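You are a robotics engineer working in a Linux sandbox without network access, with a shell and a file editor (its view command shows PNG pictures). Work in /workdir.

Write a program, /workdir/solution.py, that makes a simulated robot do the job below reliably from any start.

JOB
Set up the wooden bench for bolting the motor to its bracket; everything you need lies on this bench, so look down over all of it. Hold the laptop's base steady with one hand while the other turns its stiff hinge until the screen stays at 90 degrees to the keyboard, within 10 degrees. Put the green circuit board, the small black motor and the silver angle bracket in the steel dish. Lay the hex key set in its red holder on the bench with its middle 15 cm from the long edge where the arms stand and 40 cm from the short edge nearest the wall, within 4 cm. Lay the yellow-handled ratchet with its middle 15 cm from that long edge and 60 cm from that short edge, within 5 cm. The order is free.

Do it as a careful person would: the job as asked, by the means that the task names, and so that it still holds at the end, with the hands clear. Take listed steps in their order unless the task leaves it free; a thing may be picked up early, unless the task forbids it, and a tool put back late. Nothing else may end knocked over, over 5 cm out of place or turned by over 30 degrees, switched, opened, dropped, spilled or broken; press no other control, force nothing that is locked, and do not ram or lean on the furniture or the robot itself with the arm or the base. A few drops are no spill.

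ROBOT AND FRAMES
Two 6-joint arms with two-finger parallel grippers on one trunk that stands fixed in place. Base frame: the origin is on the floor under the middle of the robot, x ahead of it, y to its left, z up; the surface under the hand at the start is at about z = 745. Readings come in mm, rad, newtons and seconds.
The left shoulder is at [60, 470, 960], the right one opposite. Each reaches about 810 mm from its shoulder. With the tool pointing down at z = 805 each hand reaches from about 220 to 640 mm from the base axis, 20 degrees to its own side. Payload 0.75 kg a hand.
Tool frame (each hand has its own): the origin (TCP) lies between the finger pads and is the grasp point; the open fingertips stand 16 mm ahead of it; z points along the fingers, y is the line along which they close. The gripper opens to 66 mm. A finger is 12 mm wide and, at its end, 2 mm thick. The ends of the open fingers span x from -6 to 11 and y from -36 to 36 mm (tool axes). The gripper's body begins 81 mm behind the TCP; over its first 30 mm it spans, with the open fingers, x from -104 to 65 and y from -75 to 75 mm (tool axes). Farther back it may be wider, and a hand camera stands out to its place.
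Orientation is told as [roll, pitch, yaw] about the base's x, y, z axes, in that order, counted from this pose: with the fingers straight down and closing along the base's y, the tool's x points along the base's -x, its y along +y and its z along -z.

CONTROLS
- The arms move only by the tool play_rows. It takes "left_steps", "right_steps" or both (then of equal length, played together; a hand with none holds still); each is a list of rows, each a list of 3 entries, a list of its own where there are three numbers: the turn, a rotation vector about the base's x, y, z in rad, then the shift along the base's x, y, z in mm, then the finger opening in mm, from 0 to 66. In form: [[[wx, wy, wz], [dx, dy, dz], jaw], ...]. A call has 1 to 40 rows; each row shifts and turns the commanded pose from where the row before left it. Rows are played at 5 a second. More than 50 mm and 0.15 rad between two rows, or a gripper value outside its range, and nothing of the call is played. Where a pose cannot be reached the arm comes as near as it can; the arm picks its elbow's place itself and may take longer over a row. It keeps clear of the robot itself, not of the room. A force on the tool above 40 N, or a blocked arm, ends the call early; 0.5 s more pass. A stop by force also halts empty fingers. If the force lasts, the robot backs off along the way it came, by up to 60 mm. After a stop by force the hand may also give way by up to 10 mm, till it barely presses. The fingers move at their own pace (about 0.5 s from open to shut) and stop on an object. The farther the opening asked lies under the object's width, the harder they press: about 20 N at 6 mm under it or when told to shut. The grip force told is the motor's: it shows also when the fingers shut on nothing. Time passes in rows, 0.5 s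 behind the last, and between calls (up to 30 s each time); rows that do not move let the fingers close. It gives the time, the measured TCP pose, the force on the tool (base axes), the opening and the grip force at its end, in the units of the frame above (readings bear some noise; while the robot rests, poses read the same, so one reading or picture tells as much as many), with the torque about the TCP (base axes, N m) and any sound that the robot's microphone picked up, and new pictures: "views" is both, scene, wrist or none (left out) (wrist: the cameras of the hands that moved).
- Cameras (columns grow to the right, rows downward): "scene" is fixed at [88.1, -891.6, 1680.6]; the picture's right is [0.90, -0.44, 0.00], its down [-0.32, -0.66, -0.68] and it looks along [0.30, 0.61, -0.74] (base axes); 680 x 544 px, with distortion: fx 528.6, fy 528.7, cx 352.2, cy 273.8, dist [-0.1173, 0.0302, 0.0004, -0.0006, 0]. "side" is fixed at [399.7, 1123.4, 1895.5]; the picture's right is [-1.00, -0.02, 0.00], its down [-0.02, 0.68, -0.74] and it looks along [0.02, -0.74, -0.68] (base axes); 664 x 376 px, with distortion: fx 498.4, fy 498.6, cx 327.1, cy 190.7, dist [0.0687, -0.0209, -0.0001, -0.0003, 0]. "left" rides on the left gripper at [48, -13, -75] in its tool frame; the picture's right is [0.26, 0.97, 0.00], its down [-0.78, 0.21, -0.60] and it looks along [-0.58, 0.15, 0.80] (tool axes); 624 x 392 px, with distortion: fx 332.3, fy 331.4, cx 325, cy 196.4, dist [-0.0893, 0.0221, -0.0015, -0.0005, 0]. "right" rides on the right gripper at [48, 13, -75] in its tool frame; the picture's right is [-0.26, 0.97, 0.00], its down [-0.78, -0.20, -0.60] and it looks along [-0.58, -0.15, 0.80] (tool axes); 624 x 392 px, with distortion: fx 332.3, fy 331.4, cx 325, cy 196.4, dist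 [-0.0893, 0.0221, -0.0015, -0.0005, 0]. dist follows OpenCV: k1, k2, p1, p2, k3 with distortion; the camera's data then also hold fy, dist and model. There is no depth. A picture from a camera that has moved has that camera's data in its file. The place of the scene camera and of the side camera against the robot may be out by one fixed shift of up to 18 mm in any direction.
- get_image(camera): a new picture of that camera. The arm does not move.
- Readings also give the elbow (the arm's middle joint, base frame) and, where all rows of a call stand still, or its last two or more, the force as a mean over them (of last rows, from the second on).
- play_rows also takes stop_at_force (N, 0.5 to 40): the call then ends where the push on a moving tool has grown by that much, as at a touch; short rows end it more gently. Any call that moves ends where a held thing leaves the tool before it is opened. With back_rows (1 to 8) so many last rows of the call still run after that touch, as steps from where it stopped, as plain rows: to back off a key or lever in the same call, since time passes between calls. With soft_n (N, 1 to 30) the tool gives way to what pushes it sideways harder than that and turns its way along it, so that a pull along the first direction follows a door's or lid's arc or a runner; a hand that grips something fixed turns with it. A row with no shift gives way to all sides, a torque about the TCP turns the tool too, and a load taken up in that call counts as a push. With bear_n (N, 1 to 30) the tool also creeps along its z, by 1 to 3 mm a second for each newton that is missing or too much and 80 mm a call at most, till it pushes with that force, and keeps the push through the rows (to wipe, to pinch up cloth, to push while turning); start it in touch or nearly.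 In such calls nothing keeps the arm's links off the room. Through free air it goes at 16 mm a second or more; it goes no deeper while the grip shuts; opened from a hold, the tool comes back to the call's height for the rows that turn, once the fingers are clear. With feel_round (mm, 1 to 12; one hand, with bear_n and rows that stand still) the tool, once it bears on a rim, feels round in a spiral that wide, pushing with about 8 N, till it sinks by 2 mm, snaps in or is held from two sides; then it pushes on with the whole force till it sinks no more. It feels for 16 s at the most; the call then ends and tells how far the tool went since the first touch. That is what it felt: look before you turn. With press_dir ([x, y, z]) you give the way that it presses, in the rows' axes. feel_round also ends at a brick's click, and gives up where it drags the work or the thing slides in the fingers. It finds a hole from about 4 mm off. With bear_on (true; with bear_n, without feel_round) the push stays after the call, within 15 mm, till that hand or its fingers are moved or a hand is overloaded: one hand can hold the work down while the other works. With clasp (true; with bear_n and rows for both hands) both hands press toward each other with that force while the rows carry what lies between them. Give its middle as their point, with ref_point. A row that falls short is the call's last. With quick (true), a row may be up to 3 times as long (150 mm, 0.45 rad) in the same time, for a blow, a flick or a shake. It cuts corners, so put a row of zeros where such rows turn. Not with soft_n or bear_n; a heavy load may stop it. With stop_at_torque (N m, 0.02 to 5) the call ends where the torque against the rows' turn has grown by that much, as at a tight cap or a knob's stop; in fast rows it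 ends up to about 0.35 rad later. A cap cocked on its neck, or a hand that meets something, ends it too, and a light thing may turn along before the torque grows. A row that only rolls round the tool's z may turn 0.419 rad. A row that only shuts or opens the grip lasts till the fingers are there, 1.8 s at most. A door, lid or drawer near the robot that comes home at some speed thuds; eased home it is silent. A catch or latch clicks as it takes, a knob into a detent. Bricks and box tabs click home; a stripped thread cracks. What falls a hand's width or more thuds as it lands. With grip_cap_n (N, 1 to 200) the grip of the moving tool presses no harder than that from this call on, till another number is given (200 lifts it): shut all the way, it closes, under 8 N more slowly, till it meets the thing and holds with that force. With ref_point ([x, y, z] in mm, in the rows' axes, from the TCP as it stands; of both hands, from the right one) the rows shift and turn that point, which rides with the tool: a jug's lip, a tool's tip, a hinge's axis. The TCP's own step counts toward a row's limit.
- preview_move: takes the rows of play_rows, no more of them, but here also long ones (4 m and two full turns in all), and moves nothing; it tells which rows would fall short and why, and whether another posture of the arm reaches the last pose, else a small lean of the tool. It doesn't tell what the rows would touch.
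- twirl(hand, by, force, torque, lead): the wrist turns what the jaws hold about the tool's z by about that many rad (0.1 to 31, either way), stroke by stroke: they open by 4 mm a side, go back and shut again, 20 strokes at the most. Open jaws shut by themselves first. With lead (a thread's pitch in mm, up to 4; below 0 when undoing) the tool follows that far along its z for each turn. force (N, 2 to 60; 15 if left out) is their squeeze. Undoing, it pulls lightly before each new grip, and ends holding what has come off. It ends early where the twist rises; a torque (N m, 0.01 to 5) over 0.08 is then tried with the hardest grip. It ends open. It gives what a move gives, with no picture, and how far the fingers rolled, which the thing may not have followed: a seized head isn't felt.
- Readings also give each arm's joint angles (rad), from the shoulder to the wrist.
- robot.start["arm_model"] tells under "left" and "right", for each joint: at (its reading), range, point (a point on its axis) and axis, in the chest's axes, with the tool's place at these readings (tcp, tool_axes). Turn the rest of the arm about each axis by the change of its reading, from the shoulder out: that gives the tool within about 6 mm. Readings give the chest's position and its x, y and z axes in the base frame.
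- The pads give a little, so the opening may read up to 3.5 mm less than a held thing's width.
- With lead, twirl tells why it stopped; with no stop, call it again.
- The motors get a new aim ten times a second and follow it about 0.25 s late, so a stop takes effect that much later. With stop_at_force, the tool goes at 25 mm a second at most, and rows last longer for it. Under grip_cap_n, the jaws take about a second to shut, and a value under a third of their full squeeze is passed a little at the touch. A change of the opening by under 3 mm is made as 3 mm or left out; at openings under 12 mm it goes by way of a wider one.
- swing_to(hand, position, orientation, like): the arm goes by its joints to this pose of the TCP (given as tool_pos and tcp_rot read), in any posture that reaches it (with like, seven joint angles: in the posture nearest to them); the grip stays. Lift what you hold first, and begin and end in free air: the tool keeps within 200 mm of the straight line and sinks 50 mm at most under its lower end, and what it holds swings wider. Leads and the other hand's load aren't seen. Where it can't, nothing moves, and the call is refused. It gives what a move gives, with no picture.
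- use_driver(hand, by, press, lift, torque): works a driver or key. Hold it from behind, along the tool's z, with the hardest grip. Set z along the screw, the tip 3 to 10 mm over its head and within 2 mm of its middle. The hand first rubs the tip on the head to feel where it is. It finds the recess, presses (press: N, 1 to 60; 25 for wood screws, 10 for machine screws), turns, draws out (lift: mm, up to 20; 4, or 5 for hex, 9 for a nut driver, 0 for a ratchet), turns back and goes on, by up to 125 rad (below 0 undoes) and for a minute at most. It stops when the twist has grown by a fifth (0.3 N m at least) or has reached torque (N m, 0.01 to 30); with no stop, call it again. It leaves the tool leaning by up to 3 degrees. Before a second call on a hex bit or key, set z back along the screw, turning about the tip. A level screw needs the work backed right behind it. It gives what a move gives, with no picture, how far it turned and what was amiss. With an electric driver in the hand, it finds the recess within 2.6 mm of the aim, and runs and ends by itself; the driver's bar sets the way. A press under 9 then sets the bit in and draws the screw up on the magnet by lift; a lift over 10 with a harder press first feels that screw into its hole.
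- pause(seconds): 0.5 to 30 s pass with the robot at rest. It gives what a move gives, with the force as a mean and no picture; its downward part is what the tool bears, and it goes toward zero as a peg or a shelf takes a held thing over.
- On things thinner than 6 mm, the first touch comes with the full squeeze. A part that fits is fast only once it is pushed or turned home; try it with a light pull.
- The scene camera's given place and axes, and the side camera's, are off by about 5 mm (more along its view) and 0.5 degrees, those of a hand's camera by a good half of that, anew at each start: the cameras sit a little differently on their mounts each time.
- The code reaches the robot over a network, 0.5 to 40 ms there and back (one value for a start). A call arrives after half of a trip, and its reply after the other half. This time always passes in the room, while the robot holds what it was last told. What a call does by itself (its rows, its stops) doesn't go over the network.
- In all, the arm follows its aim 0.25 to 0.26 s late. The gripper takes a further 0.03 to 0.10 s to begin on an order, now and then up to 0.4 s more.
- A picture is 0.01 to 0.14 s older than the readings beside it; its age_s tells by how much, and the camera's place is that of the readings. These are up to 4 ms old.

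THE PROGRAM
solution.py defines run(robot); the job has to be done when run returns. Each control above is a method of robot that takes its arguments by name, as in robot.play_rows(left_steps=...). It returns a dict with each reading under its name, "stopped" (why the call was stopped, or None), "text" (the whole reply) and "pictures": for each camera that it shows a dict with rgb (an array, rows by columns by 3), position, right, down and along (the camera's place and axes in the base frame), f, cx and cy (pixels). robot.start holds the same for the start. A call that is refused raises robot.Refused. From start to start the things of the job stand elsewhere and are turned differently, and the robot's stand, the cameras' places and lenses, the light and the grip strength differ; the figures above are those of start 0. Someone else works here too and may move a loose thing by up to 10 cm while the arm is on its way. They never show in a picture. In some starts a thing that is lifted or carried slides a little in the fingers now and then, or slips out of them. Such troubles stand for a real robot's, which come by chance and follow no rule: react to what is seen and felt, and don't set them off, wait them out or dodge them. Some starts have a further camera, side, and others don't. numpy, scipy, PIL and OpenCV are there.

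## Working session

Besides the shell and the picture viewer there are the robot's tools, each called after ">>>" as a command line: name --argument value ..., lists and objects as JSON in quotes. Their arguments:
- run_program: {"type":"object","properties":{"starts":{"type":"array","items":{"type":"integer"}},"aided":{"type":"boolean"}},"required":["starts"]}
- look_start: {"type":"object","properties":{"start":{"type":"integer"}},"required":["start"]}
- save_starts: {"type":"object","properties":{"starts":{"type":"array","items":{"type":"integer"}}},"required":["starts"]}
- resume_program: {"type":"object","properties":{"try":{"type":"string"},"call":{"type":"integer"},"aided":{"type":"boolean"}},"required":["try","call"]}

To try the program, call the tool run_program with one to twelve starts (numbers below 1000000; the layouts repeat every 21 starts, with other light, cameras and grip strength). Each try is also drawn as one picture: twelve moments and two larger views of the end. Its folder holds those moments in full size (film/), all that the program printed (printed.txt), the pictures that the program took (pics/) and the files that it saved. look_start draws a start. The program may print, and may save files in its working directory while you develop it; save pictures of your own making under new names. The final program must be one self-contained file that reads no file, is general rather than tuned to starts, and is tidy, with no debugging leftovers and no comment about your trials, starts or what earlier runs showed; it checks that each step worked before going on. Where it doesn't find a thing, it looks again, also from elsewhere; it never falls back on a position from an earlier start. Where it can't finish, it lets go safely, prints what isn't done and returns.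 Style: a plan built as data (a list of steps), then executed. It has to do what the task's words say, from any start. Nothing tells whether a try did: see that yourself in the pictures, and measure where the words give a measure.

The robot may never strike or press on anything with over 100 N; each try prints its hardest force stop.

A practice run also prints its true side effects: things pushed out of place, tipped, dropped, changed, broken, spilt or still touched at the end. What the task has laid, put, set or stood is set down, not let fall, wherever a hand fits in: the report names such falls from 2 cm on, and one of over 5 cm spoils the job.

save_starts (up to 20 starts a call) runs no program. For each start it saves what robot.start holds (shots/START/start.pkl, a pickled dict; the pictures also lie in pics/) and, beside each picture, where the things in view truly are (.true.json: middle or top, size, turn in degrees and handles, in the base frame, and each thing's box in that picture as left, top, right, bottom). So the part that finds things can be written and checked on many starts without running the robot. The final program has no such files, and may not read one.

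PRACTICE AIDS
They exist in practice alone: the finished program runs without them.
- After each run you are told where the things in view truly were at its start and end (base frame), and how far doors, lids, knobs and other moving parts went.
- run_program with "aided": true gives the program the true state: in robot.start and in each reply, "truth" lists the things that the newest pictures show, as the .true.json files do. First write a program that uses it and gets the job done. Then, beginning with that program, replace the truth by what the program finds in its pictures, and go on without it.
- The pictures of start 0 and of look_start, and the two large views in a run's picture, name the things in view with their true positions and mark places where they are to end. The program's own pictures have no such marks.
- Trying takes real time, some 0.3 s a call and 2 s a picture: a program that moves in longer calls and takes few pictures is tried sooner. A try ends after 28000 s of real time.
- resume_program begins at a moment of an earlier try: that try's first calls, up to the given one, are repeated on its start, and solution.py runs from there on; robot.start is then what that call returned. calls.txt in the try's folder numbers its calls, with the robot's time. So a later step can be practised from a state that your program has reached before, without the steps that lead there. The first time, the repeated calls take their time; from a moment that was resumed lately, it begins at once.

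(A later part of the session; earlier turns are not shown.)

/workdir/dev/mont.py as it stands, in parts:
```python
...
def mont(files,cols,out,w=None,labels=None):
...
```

View /workdir/dev/m.png

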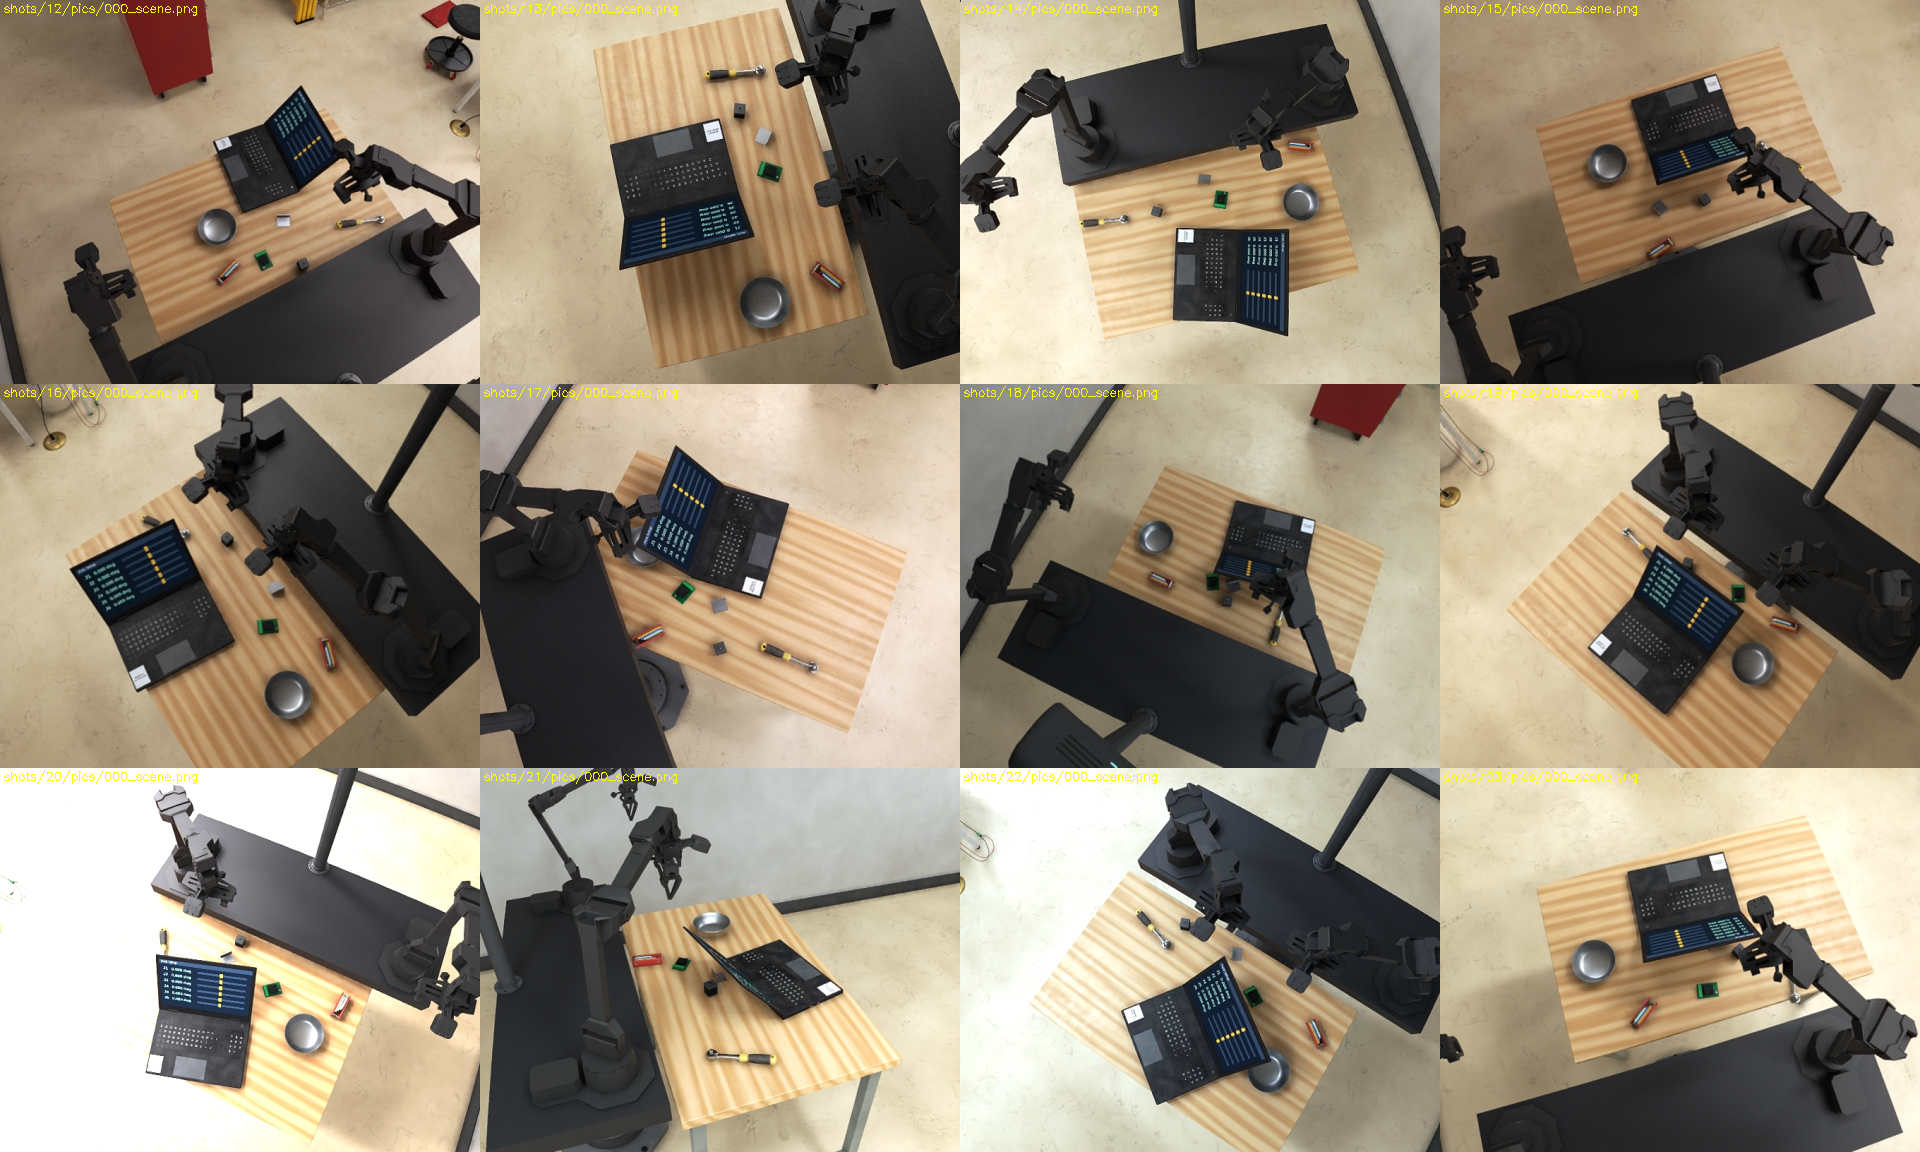

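```bash
cd /workdir; cat > dev/truthlist.py <<'E'
import json,glob,pickle,sys
for s in range(40):
    T={}
    cams=[]
    for f in sorted(glob.glob(f'shots/{s}/pics/*.true.json')):
        cams.append(f.split('_')[-1].split('.')[0])
        for t in json.load(open(f))['things']: T[t['name']]=t
    d=pickle.load(open(f'shots/{s}/start.pkl','rb'))
    P=d['pictures']
    if s>=9:
      print('==',s,len(cams),'L',[int(x) for x in d['left_tool_pos']],'R',[int(x) for x in d['right_tool_pos']],'sc',P['scene']['position'].astype(int), P['scene']['f'],P['left']['f'], P['side']['position'].astype(int) if 'side' in P else '')
    if 9<=s<24:
      o=''
      for n,t in sorted(T.items()):
        if n=='laptop lid': o+=f" | lid {t['now']} piv {t['pivot'][:2]} ax {t['axis'][:2]}"
        elif 'top' in t: o+=f" | {n} {t['top']} {t['yaw']}"
        else: o+=f" | {n.split()[-1]} {[int(x) for x in t['centre'][:2]]} {t.get('yaw')}"
      print(o)
E
python3 dev/truthlist.py | head -130; cat shots/9/pics/000_scene.true.json
```

```text
== 9 4 L [287, 207, 1146] R [281, -69, 1146] sc [ 735  147 2027] 555.4 332.3 [1189 -350 1638]
 | bracket [225, 86] 166.0 | board [293, 289] -25.0 | set [286, 430] -97.0 | laptop [647, 103] -8.0 | lid 130.3 piv [631.0, -15.0] ax [0.99, -0.13] | button [485, 24] None | packing bench [475.0, 75.0, 745.0] -90.0 | ratchet [488, -273] 3.0 | dish [461, 428] 164.0 | motor [270, -109] -16.0
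== 10 4 L [274, 97, 1145] R [257, -132, 1146] sc [ 490   64 2078] 523.9 332.3 [1387  659 1704]
 | bracket [360, -81] -163.0 | board [223, -11] -136.0 | set [254, 214] -17.0 | laptop [606, -92] -174.0 | lid 130.3 piv [594.0, 26.0] ax [-1.0, -0.1] | packing bench [475.0, -125.0, 745.0] -90.0 | ratchet [281, -356] -36.0 | dish [461, 178] -89.0 | motor [225, -223] -35.0
== 11 4 L [300, 470, 1158] R [297, -294, 1148] sc [  85   96 2054] 561.7 332.3 [1142  -44 1853]
 | bracket [395, -84] -139.0 | board [310, -30] -83.0 | set [317, 124] -109.0 | laptop [612, -245] -87.0 | lid 130.3 piv [493.0, -250.0] ax [0.05, -1.0] | packing bench [475.0, -125.0, 745.0] -90.0 | ratchet [306, -402] -30.0 | dish [418, 280] -170.0 | motor [385, -174] -113.0
== 12 4 L [300, 470, 1158] R [283, -213, 1147] sc [  70  227 1998] 476.7 332.3 [ 881  619 1739]
 | bracket [399, -101] -116.0 | board [297, 40] -2.0 | set [313, 181] 111.0 | laptop [668, -111] -4.0 | lid 130.3 piv [659.0, -230.0] ax [1.0, -0.07] | button [511, -200] None | packing bench [475.0, -25.0, 745.0] -90.0 | ratchet [257, -375] -109.0 | dish [484, 144] -123.0 | motor [214, -81] -6.0
== 13 4 L [261, 126, 1146] R [266, -115, 1146] sc [ 577  217 2047] 608.2 332.3 [1184 -198 1803]
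 | bracket [371, -160] 53.0 | board [380, -45] -33.0 | set [296, 308] -52.0 | laptop [670, -123] -180.0 | lid 130.3 piv [669.0, -4.0] ax [-1.0, -0.01] | packing bench [525.0, -75.0, 745.0] -90.0 | ratchet [406, -389] 172.0 | dish [497, 333] 29.0 | motor [425, -254] -109.0
== 14 4 L [276, 90, 1146] R [252, -657, 1140] sc [ 530 -115 2065] 466.7 332.3 [1286  270 1509]
 | bracket [277, -66] -110.0 | board [374, -22] -23.0 | set [241, 354] 70.0 | laptop [647, -150] 164.0 | lid 130.3 piv [679.0, -36.0] ax [-0.96, 0.27] | packing bench [475.0, -75.0, 745.0] -90.0 | ratchet [348, -497] 82.0 | dish [466, 281] 49.0 | motor [362, -281] 150.0
== 15 4 L [300, 469, 1158] R [303, -289, 1147] sc [ 166  -54 2144] 535.8 332.3 [ 130  815 2183]
 | bracket [375, -18] 22.0 | board [490, -123] -77.0 | set [228, 27] -76.0 | laptop [687, -221] -91.0 | lid 130.3 piv [568.0, -219.0] ax [-0.02, -1.0] | packing bench [525.0, -175.0, 745.0] -90.0 | ratchet [406, -514] 38.0 | dish [592, 113] -5.0 | motor [343, -184] -77.0
== 16 4 L [287, 57, 1144] R [304, -180, 1146] sc [ 577  289 2024] 545.2 332.3 [1080 -616 1624]
 | bracket [252, 11] -10.0 | board [356, 105] -30.0 | set [252, 293] -114.0 | laptop [634, -66] -8.0 | lid 130.3 piv [618.0, -184.0] ax [0.99, -0.13] | button [472, -145] None | packing bench [475.0, -25.0, 745.0] -90.0 | ratchet [438, -414] 121.0 | dish [441, 320] 70.0 | motor [286, -231] 8.0
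== 17 4 L [307, 283, 1148] R [300, -469, 1158] sc [ 410 -130 2124] 596.2 332.3 [1041  955 2045]
 | bracket [486, 110] -6.0 | board [392, 201] 29.0 | set [234, 104] -174.0 | laptop [641, 296] -130.0 | lid 130.3 piv [549.0, 371.0] ax [-0.64, -0.77] | packing bench [566.0, 177.0, 745.0] -45.0 | ratchet [629, -133] -45.0 | dish [329, 390] -120.0 | motor [435, -22] -93.0
== 18 4 L [300, 470, 1169] R [276, -221, 1172] sc [  42 -120 2053] 473.1 332.3 [ 531  811 1676]
 | bracket [382, -103] -53.0 | board [368, -15] 27.0 | set [289, 177] -91.0 | laptop [646, -160] -82.0 | lid 130.3 piv [528.0, -176.0] ax [0.14, -0.99] | ratchet [320, -318] 5.0 | dish [443, 271] -123.0 | motor [313, -101] 20.0
== 19 4 L [280, 73, 1145] R [294, -196, 1147] sc [ 672   82 2062] 528.1 332.3 [ 361 1097 1807]
 | bracket [455, 2] 9.0 | board [255, -15] -142.0 | set [247, 189] 111.0 | laptop [630, -130] -90.0 | lid 130.3 piv [511.0, -130.0] ax [0.0, -1.0] | packing bench [525.0, -125.0, 745.0] -90.0 | ratchet [340, -420] -98.0 | dish [436, 175] 72.0 | motor [288, -230] -69.0
== 20 4 L [300, 470, 1158] R [282, -214, 1147] sc [ 700  119 2066] 485.9 332.3 [ 231 -996 1625]
 | bracket [309, -174] 141.0 | board [345, 40] -51.0 | set [294, 307] -5.0 | laptop [668, -114] -72.0 | lid 130.3 piv [555.0, -150.0] ax [0.3, -0.95] | packing bench [475.0, -125.0, 745.0] -90.0 | ratchet [390, -429] 33.0 | dish [455, 218] 115.0 | motor [223, -161] -87.0
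== 21 4 L [301, 470, 1170] R [301, -187, 1171] sc [   77 -1285  1745] 667.1 332.3 [ -579 -1331  1950]
 | bracket [470, -75] 93.0 | board [365, 43] -126.0 | set [251, 92] -9.0 | laptop [671, -146] -78.0 | lid 130.3 piv [555.0, -171.0] ax [0.21, -0.98] | packing bench [525.0, -75.0, 745.0] -90.0 | ratchet [410, -452] 154.0 | dish [535, 221] -14.0 | motor [417, -145] 14.0
== 22 4 L [275, 92, 1146] R [310, -169, 1146] sc [ 600    9 2072] 513.7 332.3 [ 883  597 2171]
 | bracket [263, -99] -153.0 | board [367, 38] -120.0 | set [362, 302] 55.0 | laptop [671, -120] -124.0 | lid 130.3 piv [572.0, -53.0] ax [-0.56, -0.83] | packing bench [525.0, -125.0, 745.0] -90.0 | ratchet [356, -417] 74.0 | dish [566, 217] -175.0 | motor [276, -322] -157.0
== 23 4 L [300, 470, 1189] R [295, -296, 1193] sc [ 125  -49 2107] 590.0 332.3 [  435 -1364  1889]
 | bracket [505, -254] 92.0 | board [357, -182] 80.0 | set [343, 40] -52.0 | laptop [715, -204] -94.0 | lid 130.3 piv [596.0, -196.0] ax [-0.06, -1.0] | ratchet [325, -471] 165.0 | dish [553, 153] 111.0 | motor [450, -321] 113.0
== 24 4 L [300, 470, 1157] R [314, -276, 1148] sc [ 340  -83 2111] 468.1 332.3 [ 826 -768 1807]
== 25 4 L [300, 470, 1158] R [300, -188, 1147] sc [ 361 -340 2083] 580.4 332.3 [1229 -279 1753]
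== 26 4 L [296, 194, 1146] R [266, -114, 1146] sc [ 638   41 2080] 595.2 332.3 [ 547 -637 1872]
== 27 4 L [280, 76, 1146] R [255, -137, 1146] sc [  77 1108 1787] 667.1 332.3 [-541 -842 1789]
== 28 4 L [300, 469, 1157] R [310, -280, 1147] sc [  20   98 2043] 556.1 332.3 [   14 -1399  2280]
== 29 4 L [300, 470, 1158] R [315, -275, 1147] sc [ 834   35 2073] 480.6 332.3 [ 451 -984 1742]
== 30 4 L [293, 199, 1146] R [277, -83, 1146] sc [ 680 -234 1998] 447.0 332.3 [1077 -528 1618]
== 31 4 L [263, 123, 1146] R [267, -113, 1146] sc [ 475  218 2041] 567.4 332.3 [ 672 1078 1763]
== 32 4 L [300, 470, 1158] R [297, -293, 1147] sc [ 697  -43 2082] 535.9 332.3 [-300 -548 1721]
== 33 4 L [300, 470, 1157] R [285, -210, 1147] sc [ 613  195 2042] 580.6 332.3 [1252  334 1591]
== 34 4 L [277, 87, 1146] R [263, -121, 1146] sc [ 654 -170 2070] 408.4 332.3 [ 460 -805 1816]
== 35 4 L [266, 116, 1146] R [259, -129, 1145] sc [ 657  131 2021] 549.2 332.3 [ 931 -820 1598]
== 36 4 L [300, 469, 1158] R [305, -287, 1146] sc [  15  113 2082] 591.9 332.3 [ 191  645 1877]
== 37 4 L [300, 469, 1157] R [257, -131, 1146] sc [ 487 -183 2068] 440.7 332.3 [ 449 -982 1515]
== 38 4 L [289, 302, 1148] R [299, -469, 1158] sc [ 412 -128 2125] 605.0 332.3 [ 755  959 1648]
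== 39 4 L [281, 75, 1145] R [278, -219, 1147] sc [ 385   56 2065] 543.7 332.3 [ 202 -961 1656]
{"time_s": 0.0, "things": [{"name": "laptop", "centre": [647.0, 103.0, 754.0], "size": [357.0, 250.0, 19.0], "yaw": -8.0, "tilt": 0, "foot_top_z": [745.0, 764.0], "box": [264, 322, 433, 515]}, {"name": "laptop lid", "centre": [621.0, -92.0, 857.0], "handles": [[611.0, -168.0, 947.0]], "moves": "turns", "axis": [0.99, -0.13, 0.0], "pivot": [631.0, -15.0, 768.0], "now": 130.3, "shut_open": [0.0, 135.0], "box": [177, 268, 338, 465]}, {"name": "driver board", "centre": [293.0, 289.0, 754.0], "size": [70.0, 50.0, 18.0], "yaw": -25.0, "tilt": 0, "foot_top_z": [745.0, 763.0], "box": [453, 281, 487, 314]}, {"name": "steel parts dish", "centre": [461.0, 428.0, 767.0], "size": [144.0, 140.0, 43.0], "yaw": 164.0, "tilt": 0, "foot_top_z": [745.0, 788.0], "box": [480, 347, 547, 413]}, {"name": "stepper motor", "centre": [270.0, -109.0, 774.0], "size": [35.0, 35.0, 58.0], "yaw": -16.0, "tilt": 0, "foot_top_z": [745.0, 803.0], "box": [307, 225, 327, 249]}, {"name": "angle bracket", "centre": [225.0, 86.0, 760.0], "size": [50.0, 40.0, 30.0], "yaw": 166.0, "tilt": 0, "foot_top_z": [745.0, 775.0], "box": [386, 231, 410, 259]}, {"name": "hex key set", "centre": [286.0, 430.0, 759.0], "size": [105.0, 36.0, 28.0], "yaw": -97.0, "tilt": 0, "foot_top_z": [745.0, 773.0], "box": [505, 294, 553, 328]}, {"name": "packing bench", "top": [475.0, 75.0, 745.0], "size": [1000.0, 600.0], "yaw": -90.0}, {"name": "ratchet", "centre": [488.0, -273.0, 761.0], "size": [199.0, 34.0, 32.0], "yaw": 3.0, "tilt": 0, "foot_top_z": [745.0, 777.0], "handles": [[435.0, -276.0, 757.0]], "box": [203, 260, 241, 339]}, {"name": "laptop power button", "centre": [485.0, 24.0, 764.0], "handles": [[485.0, 24.0, 765.0]], "moves": "slides",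 "axis": [0.0, 0.0, -1.0], "now": -0.0, "shut_open": [0.0, 2.0]}]}
```

>>> look_start --start 17

```text
time: 0.0
left_tool_pos: [307.3, 283.9, 1148.0]
left_tcp_rot: [0.005, 0.005, -0.002]
left_force: [0.0, -0.2, 0.8]
left_torque: [0.03, 0.02, 0.03]
left_grip_width: 66.0
left_grip_force: 0.1
left_joint angles: [0.644, -0.122, 0.0, 1.414, 0.0, 1.859, 0.642]
left_elbow: [78.0, 456.1, 1264.8]
right_tool_pos: [300.6, -469.9, 1158.1]
right_tcp_rot: [-0.002, 0.005, -0.002]
right_force: [-0.1, -0.9, 0.2]
right_torque: [0.04, 0.05, 0.01]
right_grip_width: 66.0
right_grip_force: 0.2
right_joint angles: [0.002, -0.337, 0.0, 1.585, -0.002, 1.899, 0.002]
right_elbow: [17.2, -470.0, 1262.9]
chest position: [-0.0, 0.0, 960.0]
chest axes: [[1.0, 0.0, 0.0], [0.0, 1.0, 0.0], [0.0, 0.0, 1.0]]
pictures: runs/003_start17/pics/000_scene.png, runs/003_start17/pics/000_right.png, runs/003_start17/pics/000_left.png, runs/003_start17/pics/000_side.png
```

>>> look_start --start 9

```text
time: 0.0
left_tool_pos: [287.7, 207.0, 1146.6]
left_tcp_rot: [0.009, 0.005, -0.002]
left_force: [-0.3, 0.3, -0.4]
left_torque: [-0.04, -0.03, -0.02]
left_grip_width: 65.9
left_grip_force: 0.1
left_joint angles: [0.857, 0.01, 0.0, 1.265, 0.0, 1.876, 0.855]
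left_elbow: [101.0, 422.0, 1258.9]
right_tool_pos: [281.8, -69.0, 1146.2]
right_tcp_rot: [-0.009, 0.005, 0.003]
right_force: [0.4, 0.2, 0.6]
right_torque: [0.01, -0.01, -0.02]
right_grip_width: 65.9
right_grip_force: 0.0
right_joint angles: [1.065, 0.548, 0.0, 0.456, 0.002, 2.149, 1.063]
right_elbow: [159.9, -289.2, 1185.2]
chest position: [-0.2, 0.1, 960.1]
chest axes: [[1.0, 0.0, 0.0], [0.0, 1.0, 0.0], [0.0, 0.0, 1.0]]
pictures: runs/004_start9/pics/000_scene.png, runs/004_start9/pics/000_right.png, runs/004_start9/pics/000_left.png, runs/004_start9/pics/000_side.png
```

View /workdir/runs/003_start17/pics/000_scene.png

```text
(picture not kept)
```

View /workdir/runs/004_start9/pics/000_scene.png

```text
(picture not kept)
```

```bash
cd /workdir; cat > dev/util.py <<'E'
import cv2,json,glob,pickle,numpy as np
def load(s):
    d=pickle.load(open(f'/workdir/shots/{s}/start.pkl','rb'))
    T={}
    for f in sorted(glob.glob(f'/workdir/shots/{s}/pics/*.true.json')):
        for t in json.load(open(f))['things']: T[t['name']]=t
    return d,T
def loadpic(png):
    p=json.load(open(png[:-4]+'.json'))
    p={k:(np.array(v,float) if isinstance(v,list) else v) for k,v in p.items()}
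    p['rgb']=cv2.imread(png)[:,:,::-1].copy()
    return p
def proj(p,X):
    X=np.asarray(X,float)-p['position']
    z=X@p['along']; x=X@p['right']/z; y=X@p['down']/z
    k1,k2,p1,p2,k3=p['dist']; r=x*x+y*y; c=1+k1*r+k2*r*r+k3*r**3
    xd=x*c+2*p1*x*y+p2*(r+2*x*x); yd=y*c+p1*(r+2*y*y)+2*p2*x*y
    return np.stack([p['f']*xd+p['cx'],p['fy']*yd+p['cy']],-1)
def ortho(p,z=745,x0=50,x1=1000,y0=-800,y1=800,res=2.):
    # image: up = +x, left = +y
    xs=np.arange(x1,x0,-res); ys=np.arange(y1,y0,-res)
    X=np.stack(list(np.meshgrid(xs,ys,indexing='ij'))+[np.full((len(xs),len(ys)),z)],-1)
    uv=proj(p,X).astype(np.float32)
    return cv2.remap(p['rgb'],uv[...,0],uv[...,1],cv2.INTER_CUBIC)
E
cat > dev/t1.py <<'E'
import sys; sys.path.insert(0,'dev')
from util import *; from mont import mont
ims=[]
for s in [0,1,4,9,14,17]:
    d,T=load(s); p=d['pictures']['scene']
    o=ortho(p)[:,:,::-1].copy()
    b=T['packing bench']; a=np.radians(b['yaw']); u=np.array([np.cos(a),np.sin(a)]); v=np.array([-u[1],u[0]])
    for off,col in((0,(0,0,255)),(25,(255,0,0))):
        c=np.array(b['top'][:2])-off*u-off*v
        P=np.array([c+i*500*u+j*300*v for i,j in((1,1),(1,-1),(-1,-1),(-1,1))])
        px=np.stack([(800-P[:,1])/2,(1000-P[:,0])/2],-1)
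        cv2.polylines(o,[px.astype(np.int32)],True,col,1)
    ims.append(o)
mont(ims,2,'dev/m.png')
E
python3 dev/t1.py
```

```text
(no output)
```

View /workdir/dev/m.png

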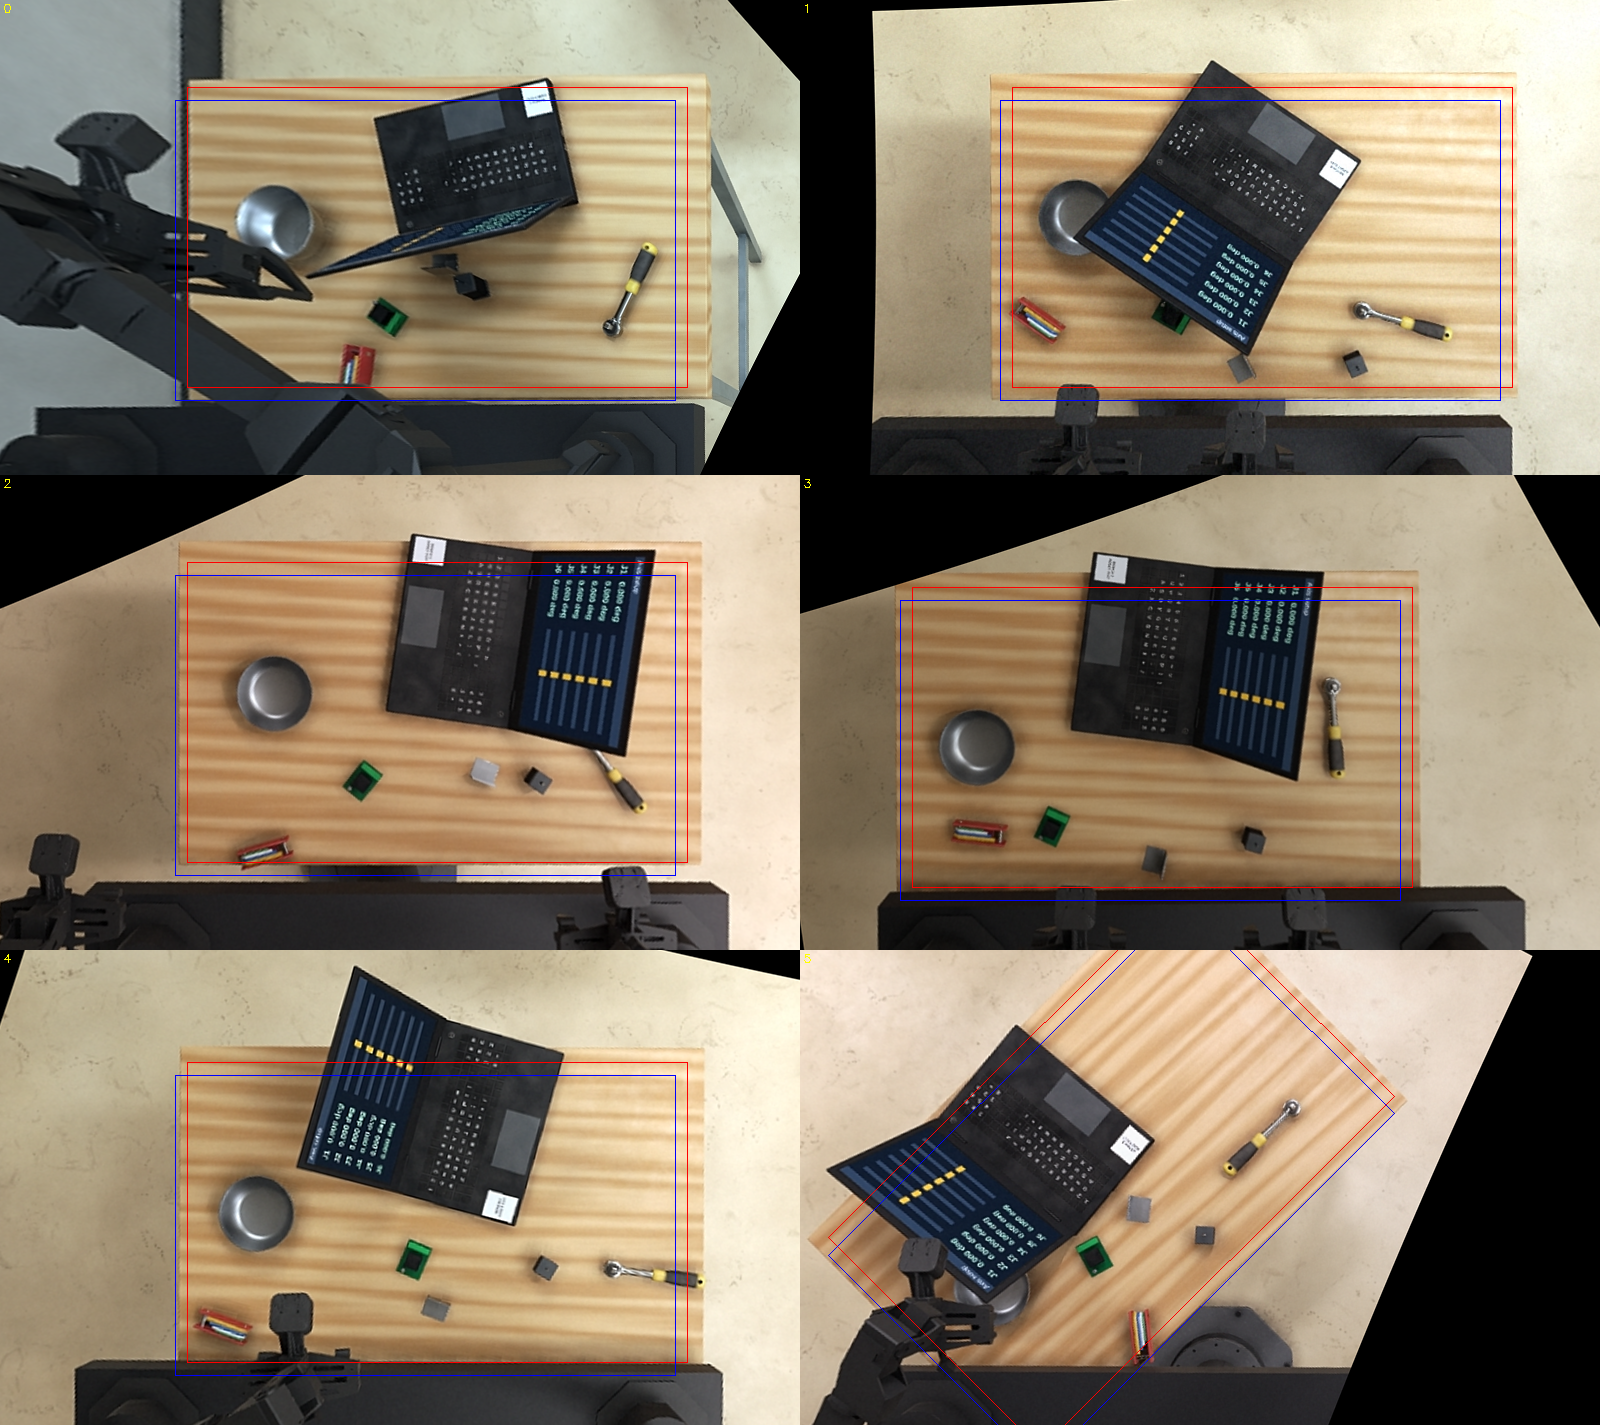

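```bash
cd /workdir; cat > solution.py <<'E'
import numpy as np, os, sys, time, pickle
from scipy.spatial.transform import Rotation as Rot
R0=np.diag([-1.,1,-1])
def rotof(r): return Rot.from_euler('xyz',r).as_matrix()@R0
def run(robot):
    print(os.getcwd(), sys.version, os.path.exists('/workdir/dev/util.py'))
    print([a for a in dir(robot) if not a.startswith('_')])
    s=robot.start
    print(s.keys())
    print(s['truth'])
    def show(r,h):
        print(round(r['time'],2),r['stopped'],r[h+'_tool_pos'],r[h+'_tcp_rot'],r[h+'_force'],r[h+'_grip_width'],r[h+'_joint angles'])
    z=[[0,0,0],[0,0,0],66]
    show(s,'left')
    for i in range(3):
        r=robot.play_rows(left_steps=[z]); show(r,'left')
    print(r['text'])
    r=robot.play_rows(left_steps=[[[0,0,0],[0,-20,-20],66]]*10); show(r,'left')
    for i in range(3):
        r=robot.play_rows(left_steps=[z]); show(r,'left')
    r=robot.play_rows(left_steps=[[[0,0,0],[20,0,0],66]]*10); show(r,'left')
    for i in range(3):
        r=robot.play_rows(left_steps=[z]); show(r,'left')
    for i in range(6):
        r=robot.play_rows(left_steps=[[[0,0,0],[0,0,2],66]]); show(r,'left')
    for i in range(6):
        r=robot.play_rows(left_steps=[[[0,0,0],[0,0,-2],66]]); show(r,'left')
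    for i in range(6):
        r=robot.play_rows(left_steps=[[[0,0,0],[0,-2,0],66]]); show(r,'left')
    for i in range(6):
        r=robot.play_rows(left_steps=[[[0,0,0],[0,2,0],66]]); show(r,'left')
    r=robot.play_rows(left_steps=[z],views='both'); show(r,'left')
    print(r['text']); print(r.keys()); print(r['pictures'].keys())
    r=robot.play_rows(left_steps=[[[0.1,0,0],[0,0,0],66]]*3); show(r,'left')
    r=robot.play_rows(left_steps=[[[0,0,0.1],[0,0,0],66]]*5); show(r,'left')
    r=robot.play_rows(left_steps=[[[0,-0.1,0],[0,0,0],30]]*3,views='wrist'); show(r,'left')
    r=robot.get_image(camera='scene'); print(r.keys(), r['text'], r['pictures'].keys())
    r=robot.preview_move(left_steps=[[[0,0,0],[500,0,0],30]]); print(r)
    t=time.time(); a=np.random.rand(1000,1000); a@a; print(time.time()-t, os.cpu_count())
E
```

```text
(no output)
```

>>> run_program --starts '[0]' --aided true

```text
start 0: the program ran to its end; ended at 34 s after 41 calls; force stops 0; side effects: none; picture: runs/005_start0/film.png
truly, at the start (base frame, mm): laptop middle [671.0, -146.0, 754.0], turned -78.0 degrees; laptop lid middle [479.0, -188.0, 857.0], turned to 130.3 degrees (shut 0.0, open 135.0); driver board middle [365.0, 43.0, 754.0], turned -126.0 degrees; steel parts dish middle [535.0, 221.0, 767.0], turned -14.0 degrees; stepper motor middle [417.0, -145.0, 774.0], turned 14.0 degrees; angle bracket middle [470.0, -75.0, 760.0], turned 93.0 degrees; hex key set middle [251.0, 92.0, 759.0], turned -9.0 degrees; packing bench top [525.0, -75.0, 745.0], turned -90.0 degrees; ratchet middle [410.0, -452.0, 761.0], turned 154.0 degrees
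truly, at the end (base frame, mm): laptop middle [671.0, -146.0, 754.0], turned -78.0 degrees; laptop lid middle [479.0, -188.0, 857.0], turned to 130.3 degrees (shut 0.0, open 135.0); driver board middle [365.0, 43.0, 754.0], turned -126.0 degrees; steel parts dish middle [535.0, 221.0, 767.0], turned -14.0 degrees; stepper motor middle [417.0, -145.0, 774.0], turned 14.0 degrees; angle bracket middle [470.0, -75.0, 760.0], turned 93.0 degrees; hex key set middle [251.0, 92.0, 759.0], turned -9.0 degrees; packing bench top [525.0, -75.0, 745.0], turned -90.0 degrees; ratchet middle [410.0, -452.0, 761.0], turned 154.0 degrees
truly, parts that move: laptop lid turns from 0 (shut) to 135 (open) degrees: 130.3 at the start, 130.3 to 130.3 on the way, 130.3 at the end
t angles', 'left_elbow', 'right_tool_pos', 'right_tcp_rot', 'right_force', 'right_mean force', 'right_torque', 'right_grip_width', 'right_grip_force', 'right_joint angles', 'right_elbow', "left joints allow a turn about the tool's z of", 'chest position', 'chest axes', 'truth', 'pictures'])
dict_keys(['scene', 'left'])
30.9 None [497.6, 271.8, 953.7] [0.3, 0.01, -0.002] [-18.9, 12.0, -5.2] 66.0 [0.529, 0.569, 0.0, 1.124, -0.253, 1.613, 0.536]
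32.5 None [497.9, 270.9, 954.1] [0.316, 0.007, 0.494] [-20.6, 11.2, -5.1] 66.0 [0.496, 0.67, 0.0, 0.948, -0.169, 1.791, 0.972]
33.6 None [499.0, 270.9, 941.4] [0.19, -0.237, 0.509] [19.0, -11.5, 1.0] 30.0 [0.548, 0.497, 0.0, 1.285, -0.3, 1.421, 1.134]
dict_keys(['stopped', 'text', 'taken', 'truth', 'pictures']) taken dict_keys(['scene'])
{'stopped': None, 'text': 'left hand would fall short: row 1 (row 1: the arm is stretched; short by 393.0 mm and 0.0 rad; no clear posture reaches the last pose from here)', 'left hand would fall short': 'row 1 (row 1: the arm is stretched; short by 393.0 mm and 0.0 rad; no clear posture reaches the last pose from here)', 'truth': [{'name': 'laptop', 'centre': [671.0, -146.0, 754.0], 'size': [357.0, 250.0, 19.0], 'yaw': -78.0, 'tilt': 0, 'foot_top_z': [745.0, 764.0]}, {'name': 'laptop lid', 'centre': [479.0, -188.0, 857.0], 'handles': [[404.0, -204.0, 947.0]], 'moves': 'turns', 'axis': [0.21, -0.98, 0.0], 'pivot': [555.0, -171.0, 768.0], 'now': 130.3, 'shut_open': [0.0, 135.0]}, {'name': 'driver board', 'centre': [365.0, 43.0, 754.0], 'size': [70.0, 50.0, 18.0], 'yaw': -126.0, 'tilt': 0, 'foot_top_z': [745.0, 763.0]}, {'name': 'steel parts dish', 'centre': [535.0, 221.0, 767.0], 'size': [144.0, 140.0, 43.0], 'yaw': -14.0, 'tilt': 0, 'foot_top_z': [745.0, 788.0]}, {'name': 'stepper motor', 'centre': [417.0, -145.0, 774.0], 'size': [35.0, 35.0, 58.0], 'yaw': 14.0, 'tilt': 0, 'foot_top_z': [745.0, 803.0]}, {'name': 'angle bracket', 'centre': [470.0, -75.0, 760.0], 'size': [50.0, 40.0, 30.0], 'yaw': 93.0, 'tilt': 0, 'foot_top_z': [745.0, 775.0]}, {'name': 'hex key set', 'centre': [251.0, 92.0, 759.0], 'size': [105.0, 36.0, 28.0], 'yaw': -9.0, 'tilt': 0, 'foot_top_z': [745.0, 773.0]}, {'name': 'packing bench', 'top': [525.0, -75.0, 745.0], 'size':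 [1000.0, 600.0], 'yaw': -90.0}, {'name': 'ratchet', 'centre': [410.0, -452.0, 761.0], 'size': [199.0, 34.0, 32.0], 'yaw': 154.0, 'tilt': 0, 'foot_top_z': [745.0, 777.0], 'handles': [[458.0, -475.0, 757.0]]}], 'pictures': {}}
0.2079777717590332 2
```

```bash
cd /workdir; ls -R runs/005_start0 | head -50; cut -c1-330 runs/005_start0/printed.txt; head -5 runs/005_start0/calls.txt | cut -c1-300
```

```text
runs/005_start0:
calls.txt
film
film.png
pics
printed.txt
solution.py

runs/005_start0/film:
00_0s.png
01_6s.png
02_6s.png
03_11s.png
04_16s.png
05_21s.png
06_21s.png
07_26s.png
08_30s.png
09_34s.png
10_34s.png
11_34s.png

runs/005_start0/pics:
000_left.json
000_left.png
000_right.json
000_right.png
000_scene.json
000_scene.png
000_side.json
000_side.png
041_left.json
041_left.png
041_scene.json
041_scene.png
044_left.json
044_left.png
045_scene.json
045_scene.png
/workdir/runs/005_start0 3.13.15 (main, Aug  5 2026, 12:25:43) [GCC 15.3.0] True
['Refused', 'start']
dict_keys(['stopped', 'text', 'time', 'left_tool_pos', 'left_tcp_rot', 'left_force', 'left_torque', 'left_grip_width', 'left_grip_force', 'left_joint angles', 'left_elbow', 'right_tool_pos', 'right_tcp_rot', 'right_force', 'right_torque', 'right_grip_width', 'right_grip_force', 'right_joint angles', 'right_elbow', 'chest positio
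[{'name': 'laptop', 'centre': [671.0, -146.0, 754.0], 'size': [357.0, 250.0, 19.0], 'yaw': -78.0, 'tilt': 0, 'foot_top_z': [745.0, 764.0]}, {'name': 'laptop lid', 'centre': [479.0, -188.0, 857.0], 'handles': [[404.0, -204.0, 947.0]], 'moves': 'turns', 'axis': [0.21, -0.98, 0.0], 'pivot': [555.0, -171.0, 768.0], 'now': 130.3, 'sh
0.0 None [300.6, 470.5, 1157.5] [0.0, 0.009, 0.001] [0.8, -0.4, -0.2] 66.0 [-0.002, -0.335, 0.0, 1.585, 0.0, 1.901, -0.002]
0.8 None [300.6, 470.7, 1157.5] [0.003, 0.008, 0.0] [-1.5, 0.3, -0.2] 66.0 [0.0, -0.335, 0.0, 1.585, -0.003, 1.901, -0.002]
1.6 None [300.6, 470.7, 1157.6] [0.003, 0.008, 0.0] [-1.3, 1.5, -0.8] 66.0 [0.0, -0.335, 0.0, 1.585, -0.003, 1.901, -0.002]
2.3 None [300.6, 470.6, 1157.6] [0.003, 0.007, 0.0] [-1.8, 1.8, -0.7] 66.0 [0.0, -0.335, 0.0, 1.585, -0.003, 1.901, -0.002]
time: 2.3
left_tool_pos: [300.6, 470.6, 1157.6]
left_tcp_rot: [0.003, 0.007, 0.0]
left_force: [-1.8, 1.8, -0.7]
left_mean force: [-1.33, 0.9, -1.33]
left_torque: [-0.08, 0.03, -0.05]
left_grip_width: 66.0
left_grip_force: 0.1
left_joint angles: [0.0, -0.335, 0.0, 1.585, -0.003, 1.901, -0.002]
left_elbow: [17.9, 469.9, 1263.2]
right_tool_pos: [276.4, -222.3, 1147.3]
right_tcp_rot: [-0.007, 0.007, 0.0]
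right_force: [-0.9, 1.2, 1.1]
right_mean force: [-0.81, 0.59, 0.14]
right_torque: [-0.11, -0.05, -0.07]
right_grip_width: 66.0
right_grip_force: 0.0
right_joint angles: [0.852, -0.056, 0.0, 1.342, 0.002, 1.866, 0.852]
right_elbow: [87.9, -438.1, 1263.1]
left joints allow a turn about the tool's z of: [2.967, -2.967]
chest position: [0.1, -0.1, 960.0]
chest axes: [[1.0, 0.0, 0.0], [0.0, 1.0, 0.0], [0.0, 0.0, 1.0]]
4.8 None [299.0, 272.3, 961.7] [0.007, 0.002, 0.0] [1.7, -0.4, 5.9] 66.0 [0.695, -0.099, 0.0, 2.019, -0.003, 1.227, 0.695]
5.5 None [299.2, 271.5, 960.6] [0.007, 0.002, 0.0] [2.4, -0.3, 5.7] 66.0 [0.695, -0.096, 0.0, 2.021, -0.003, 1.222, 0.695]
6.3 None [299.1, 271.5, 960.4] [0.007, 0.002, 0.0] [0.3, -0.7, 6.6] 66.0 [0.695, -0.096, 0.0, 2.021, -0.005, 1.222, 0.695]
7.0 None [299.0, 271.5, 960.2] [0.007, 0.002, 0.0] [0.2, 0.0, 5.9] 66.0 [0.696, -0.096, 0.0, 2.021, -0.005, 1.222, 0.695]
9.5 None [495.7, 271.1, 953.8] [0.011, 0.01, 0.002] [-18.0, 8.6, -5.0] 66.0 [0.429, 0.457, 0.0, 1.279, -0.005, 1.421, 0.433]
10.2 None [496.3, 271.1, 953.6] [0.011, 0.01, 0.002] [-19.0, 7.2, -4.6] 66.0 [0.429, 0.461, 0.0, 1.274, -0.005, 1.422, 0.433]
10.9 None [496.5, 271.0, 953.8] [0.011, 0.01, 0.002] [-17.0, 8.4, -5.1] 66.0 [0.429, 0.461, 0.0, 1.274, -0.005, 1.422, 0.433]
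11.7 None [496.6, 271.0, 953.9] [0.011, 0.01, 0.002] [-16.7, 7.9, -4.2] 66.0 [0.429, 0.461, 0.0, 1.272, -0.005, 1.422, 0.433]
12.4 None [496.8, 270.9, 955.6] [0.011, 0.012, 0.002] [-19.2, 8.6, -4.7] 66.0 [0.429, 0.461, 0.0, 1.267, -0.005, 1.429, 0.433]
13.1 None [496.8, 271.1, 956.8] [0.012, 0.012, 0.002] [-18.6, 7.9, -5.8] 66.0 [0.429, 0.461, 0.0, 1.262, -0.005, 1.435, 0.433]
13.8 None [497.0, 270.9, 958.1] [0.012, 0.014, 0.003] [-18.1, 7.7, -6.1] 66.0 [0.429, 0.461, 0.0, 1.257, -0.005, 1.442, 0.433]
14.6 None [497.2, 270.7, 959.8] [0.012, 0.014, 0.003] [-17.3, 7.8, -6.0] 66.0 [0.429, 0.463, 0.0, 1.251, -0.005, 1.447, 0.433]
15.3 None [497.2, 270.6, 961.6] [0.012, 0.014, 0.003] [-18.0, 8.1, -5.6] 66.0 [0.429, 0.463, 0.0, 1.244, -0.005, 1.454, 0.433]
16.0 None [497.5, 270.7, 963.6] [0.012, 0.016, 0.003] [-17.4, 7.6, -5.9] 66.0 [0.429, 0.463, 0.0, 1.237, -0.005, 1.461, 0.431]
16.7 None [497.6, 270.7, 963.8] [0.012, 0.016, 0.003] [-10.5, 5.6, -1.3] 66.0 [0.429, 0.463, 0.0, 1.237, -0.005, 1.463, 0.431]
17.4 None [498.4, 270.4, 963.6] [0.01, 0.01, 0.004] [4.6, -2.9, 5.2] 66.0 [0.429, 0.463, 0.0, 1.237, -0.005, 1.457, 0.431]
18.2 None [498.8, 270.3, 962.2] [0.009, 0.009, 0.004] [7.3, -2.5, 6.5] 66.0 [0.429, 0.463, 0.0, 1.241, -0.005, 1.45, 0.431]
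18.9 None [499.3, 270.0, 961.4] [0.009, 0.005, 0.003] [5.2, -3.7, 6.8] 66.0 [0.429, 0.463, 0.0, 1.244, -0.005, 1.443, 0.431]
19.6 None [499.6, 269.8, 960.2] [0.007, 0.004, 0.003] [3.7, -3.1, 6.4] 66.0 [0.429, 0.464, 0.0, 1.248, -0.005, 1.438, 0.431]
20.3 None [499.3, 270.2, 957.6] [0.009, 0.005, 0.003] [3.7, -1.8, 7.1] 66.0 [0.429, 0.464, 0.0, 1.255, -0.005, 1.431, 0.431]
21.1 None [499.2, 270.2, 957.3] [0.009, 0.005, 0.002] [0.0, 1.4, 4.6] 66.0 [0.429, 0.464, 0.0, 1.255, -0.005, 1.431, 0.431]
21.8 None [498.4, 268.0, 955.9] [0.011, 0.009, 0.0] [-5.0, 3.4, 2.1] 66.0 [0.433, 0.468, 0.0, 1.255, -0.005, 1.431, 0.433]
22.5 None [497.8, 267.0, 954.5] [0.011, 0.01, 0.0] [-15.7, 8.0, -4.1] 66.0 [0.436, 0.471, 0.0, 1.255, -0.005, 1.431, 0.436]
23.2 None [497.9, 264.6, 953.4] [0.012, 0.012, 0.0] [-18.4, 10.4, -4.7] 66.0 [0.44, 0.475, 0.0, 1.251, -0.005, 1.431, 0.44]
23.9 None [497.7, 262.7, 953.6] [0.011, 0.01, 0.0] [-18.6, 9.1, -6.2] 66.0 [0.445, 0.478, 0.0, 1.246, -0.005, 1.433, 0.445]
24.7 None [497.7, 260.1, 953.5] [0.011, 0.01, 0.0] [-18.8, 8.7, -5.2] 66.0 [0.449, 0.482, 0.0, 1.239, -0.005, 1.436, 0.449]
25.4 None [497.8, 260.1, 953.6] [0.011, 0.01, 0.0] [-9.1, 3.9, -1.8] 66.0 [0.449, 0.482, 0.0, 1.239, -0.005, 1.436, 0.449]
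26.1 None [498.6, 261.7, 953.5] [0.011, 0.01, 0.002] [-0.4, -0.4, 1.9] 66.0 [0.445, 0.482, 0.0, 1.239, -0.005, 1.436, 0.447]
26.8 None [499.1, 263.0, 953.4] [0.012, 0.01, 0.002] [5.2, -2.2, 4.2] 66.0 [0.443, 0.482, 0.0, 1.239, -0.005, 1.436, 0.445]
27.6 None [499.4, 265.2, 952.5] [0.012, 0.014, 0.004] [10.2, -4.9, 4.9] 66.0 [0.438, 0.482, 0.0, 1.243, -0.005, 1.436, 0.442]
28.3 None [499.2, 267.3, 951.1] [0.014, 0.017, 0.003] [10.5, -5.5, 3.9] 66.0 [0.435, 0.482, 0.0, 1.246, -0.005, 1.435, 0.436]
29.0 None [498.9, 269.8, 949.4] [0.016, 0.023, 0.002] [13.8, -6.9, 4.4] 66.0 [0.431, 0.482, 0.0, 1.253, -0.005, 1.433, 0.433]
29.7 None [498.8, 269.9, 949.3] [0.016, 0.023, 0.002] [11.4, -5.7, 4.4] 66.0 [0.431, 0.482, 0.0, 1.253, -0.005, 1.433, 0.433]
time: 29.7
left_tool_pos: [498.8, 269.9, 949.3]
left_tcp_rot: [0.016, 0.023, 0.002]
left_force: [11.4, -5.7, 4.4]
left_mean force: [12.57, -6.47, 4.43]
left_torque: [0.17, 0.37, 0.05]
left_grip_width: 66.0
left_grip_force: 0.1
left_joint angles: [0.431, 0.482, 0.0, 1.253, -0.005, 1.433, 0.433]
left_elbow: [233.9, 389.8, 1197.8]
right_tool_pos: [276.8, -222.4, 1147.3]
right_tcp_rot: [-0.005, 0.007, -0.002]
right_force: [-0.1, -0.4, 1.0]
right_mean force: [-0.21, 0.4, -0.01]
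right_torque: [-0.08, -0.03, -0.05]
right_grip_width: 66.0
right_grip_force: 0.1
right_joint angles: [0.85, -0.056, 0.0, 1.34, 0.003, 1.864, 0.852]
right_elbow: [87.9, -438.1, 1263.1]
left joints allow a turn about the tool's z of: [3.491, -2.618]
chest position: [0.1, -0.1, 960.0]
chest axes: [[1.0, 0.0, 0.0], [0.0, 1.0, 0.0], [0.0, 0.0, 1.0]]
dict_keys(['stopped', 'text', 'time', 'left_tool_pos', 'left_tcp_rot', 'left_force', 'left_mean force', 'left_torque', 'left_grip_width', 'left_grip_force', 'left_joint angles', 'left_elbow', 'right_tool_pos', 'right_tcp_rot', 'right_force', 'right_mean force', 'right_torque', 'right_grip_width', 'right_grip_force', 'right_joint
dict_keys(['scene', 'left'])
30.9 None [497.6, 271.8, 953.7] [0.3, 0.01, -0.002] [-18.9, 12.0, -5.2] 66.0 [0.529, 0.569, 0.0, 1.124, -0.253, 1.613, 0.536]
32.5 None [497.9, 270.9, 954.1] [0.316, 0.007, 0.494] [-20.6, 11.2, -5.1] 66.0 [0.496, 0.67, 0.0, 0.948, -0.169, 1.791, 0.972]
33.6 None [499.0, 270.9, 941.4] [0.19, -0.237, 0.509] [19.0, -11.5, 1.0] 30.0 [0.548, 0.497, 0.0, 1.285, -0.3, 1.421, 1.134]
dict_keys(['stopped', 'text', 'taken', 'truth', 'pictures']) taken dict_keys(['scene'])
{'stopped': None, 'text': 'left hand would fall short: row 1 (row 1: the arm is stretched; short by 393.0 mm and 0.0 rad; no clear posture reaches the last pose from here)', 'left hand would fall short': 'row 1 (row 1: the arm is stretched; short by 393.0 mm and 0.0 rad; no clear posture reaches the last pose from here)', 'truth
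0.2079777717590332 2
1 0.8 s play_rows
2 1.6 s play_rows
3 2.3 s play_rows
4 4.8 s play_rows
5 5.5 s play_rows
```

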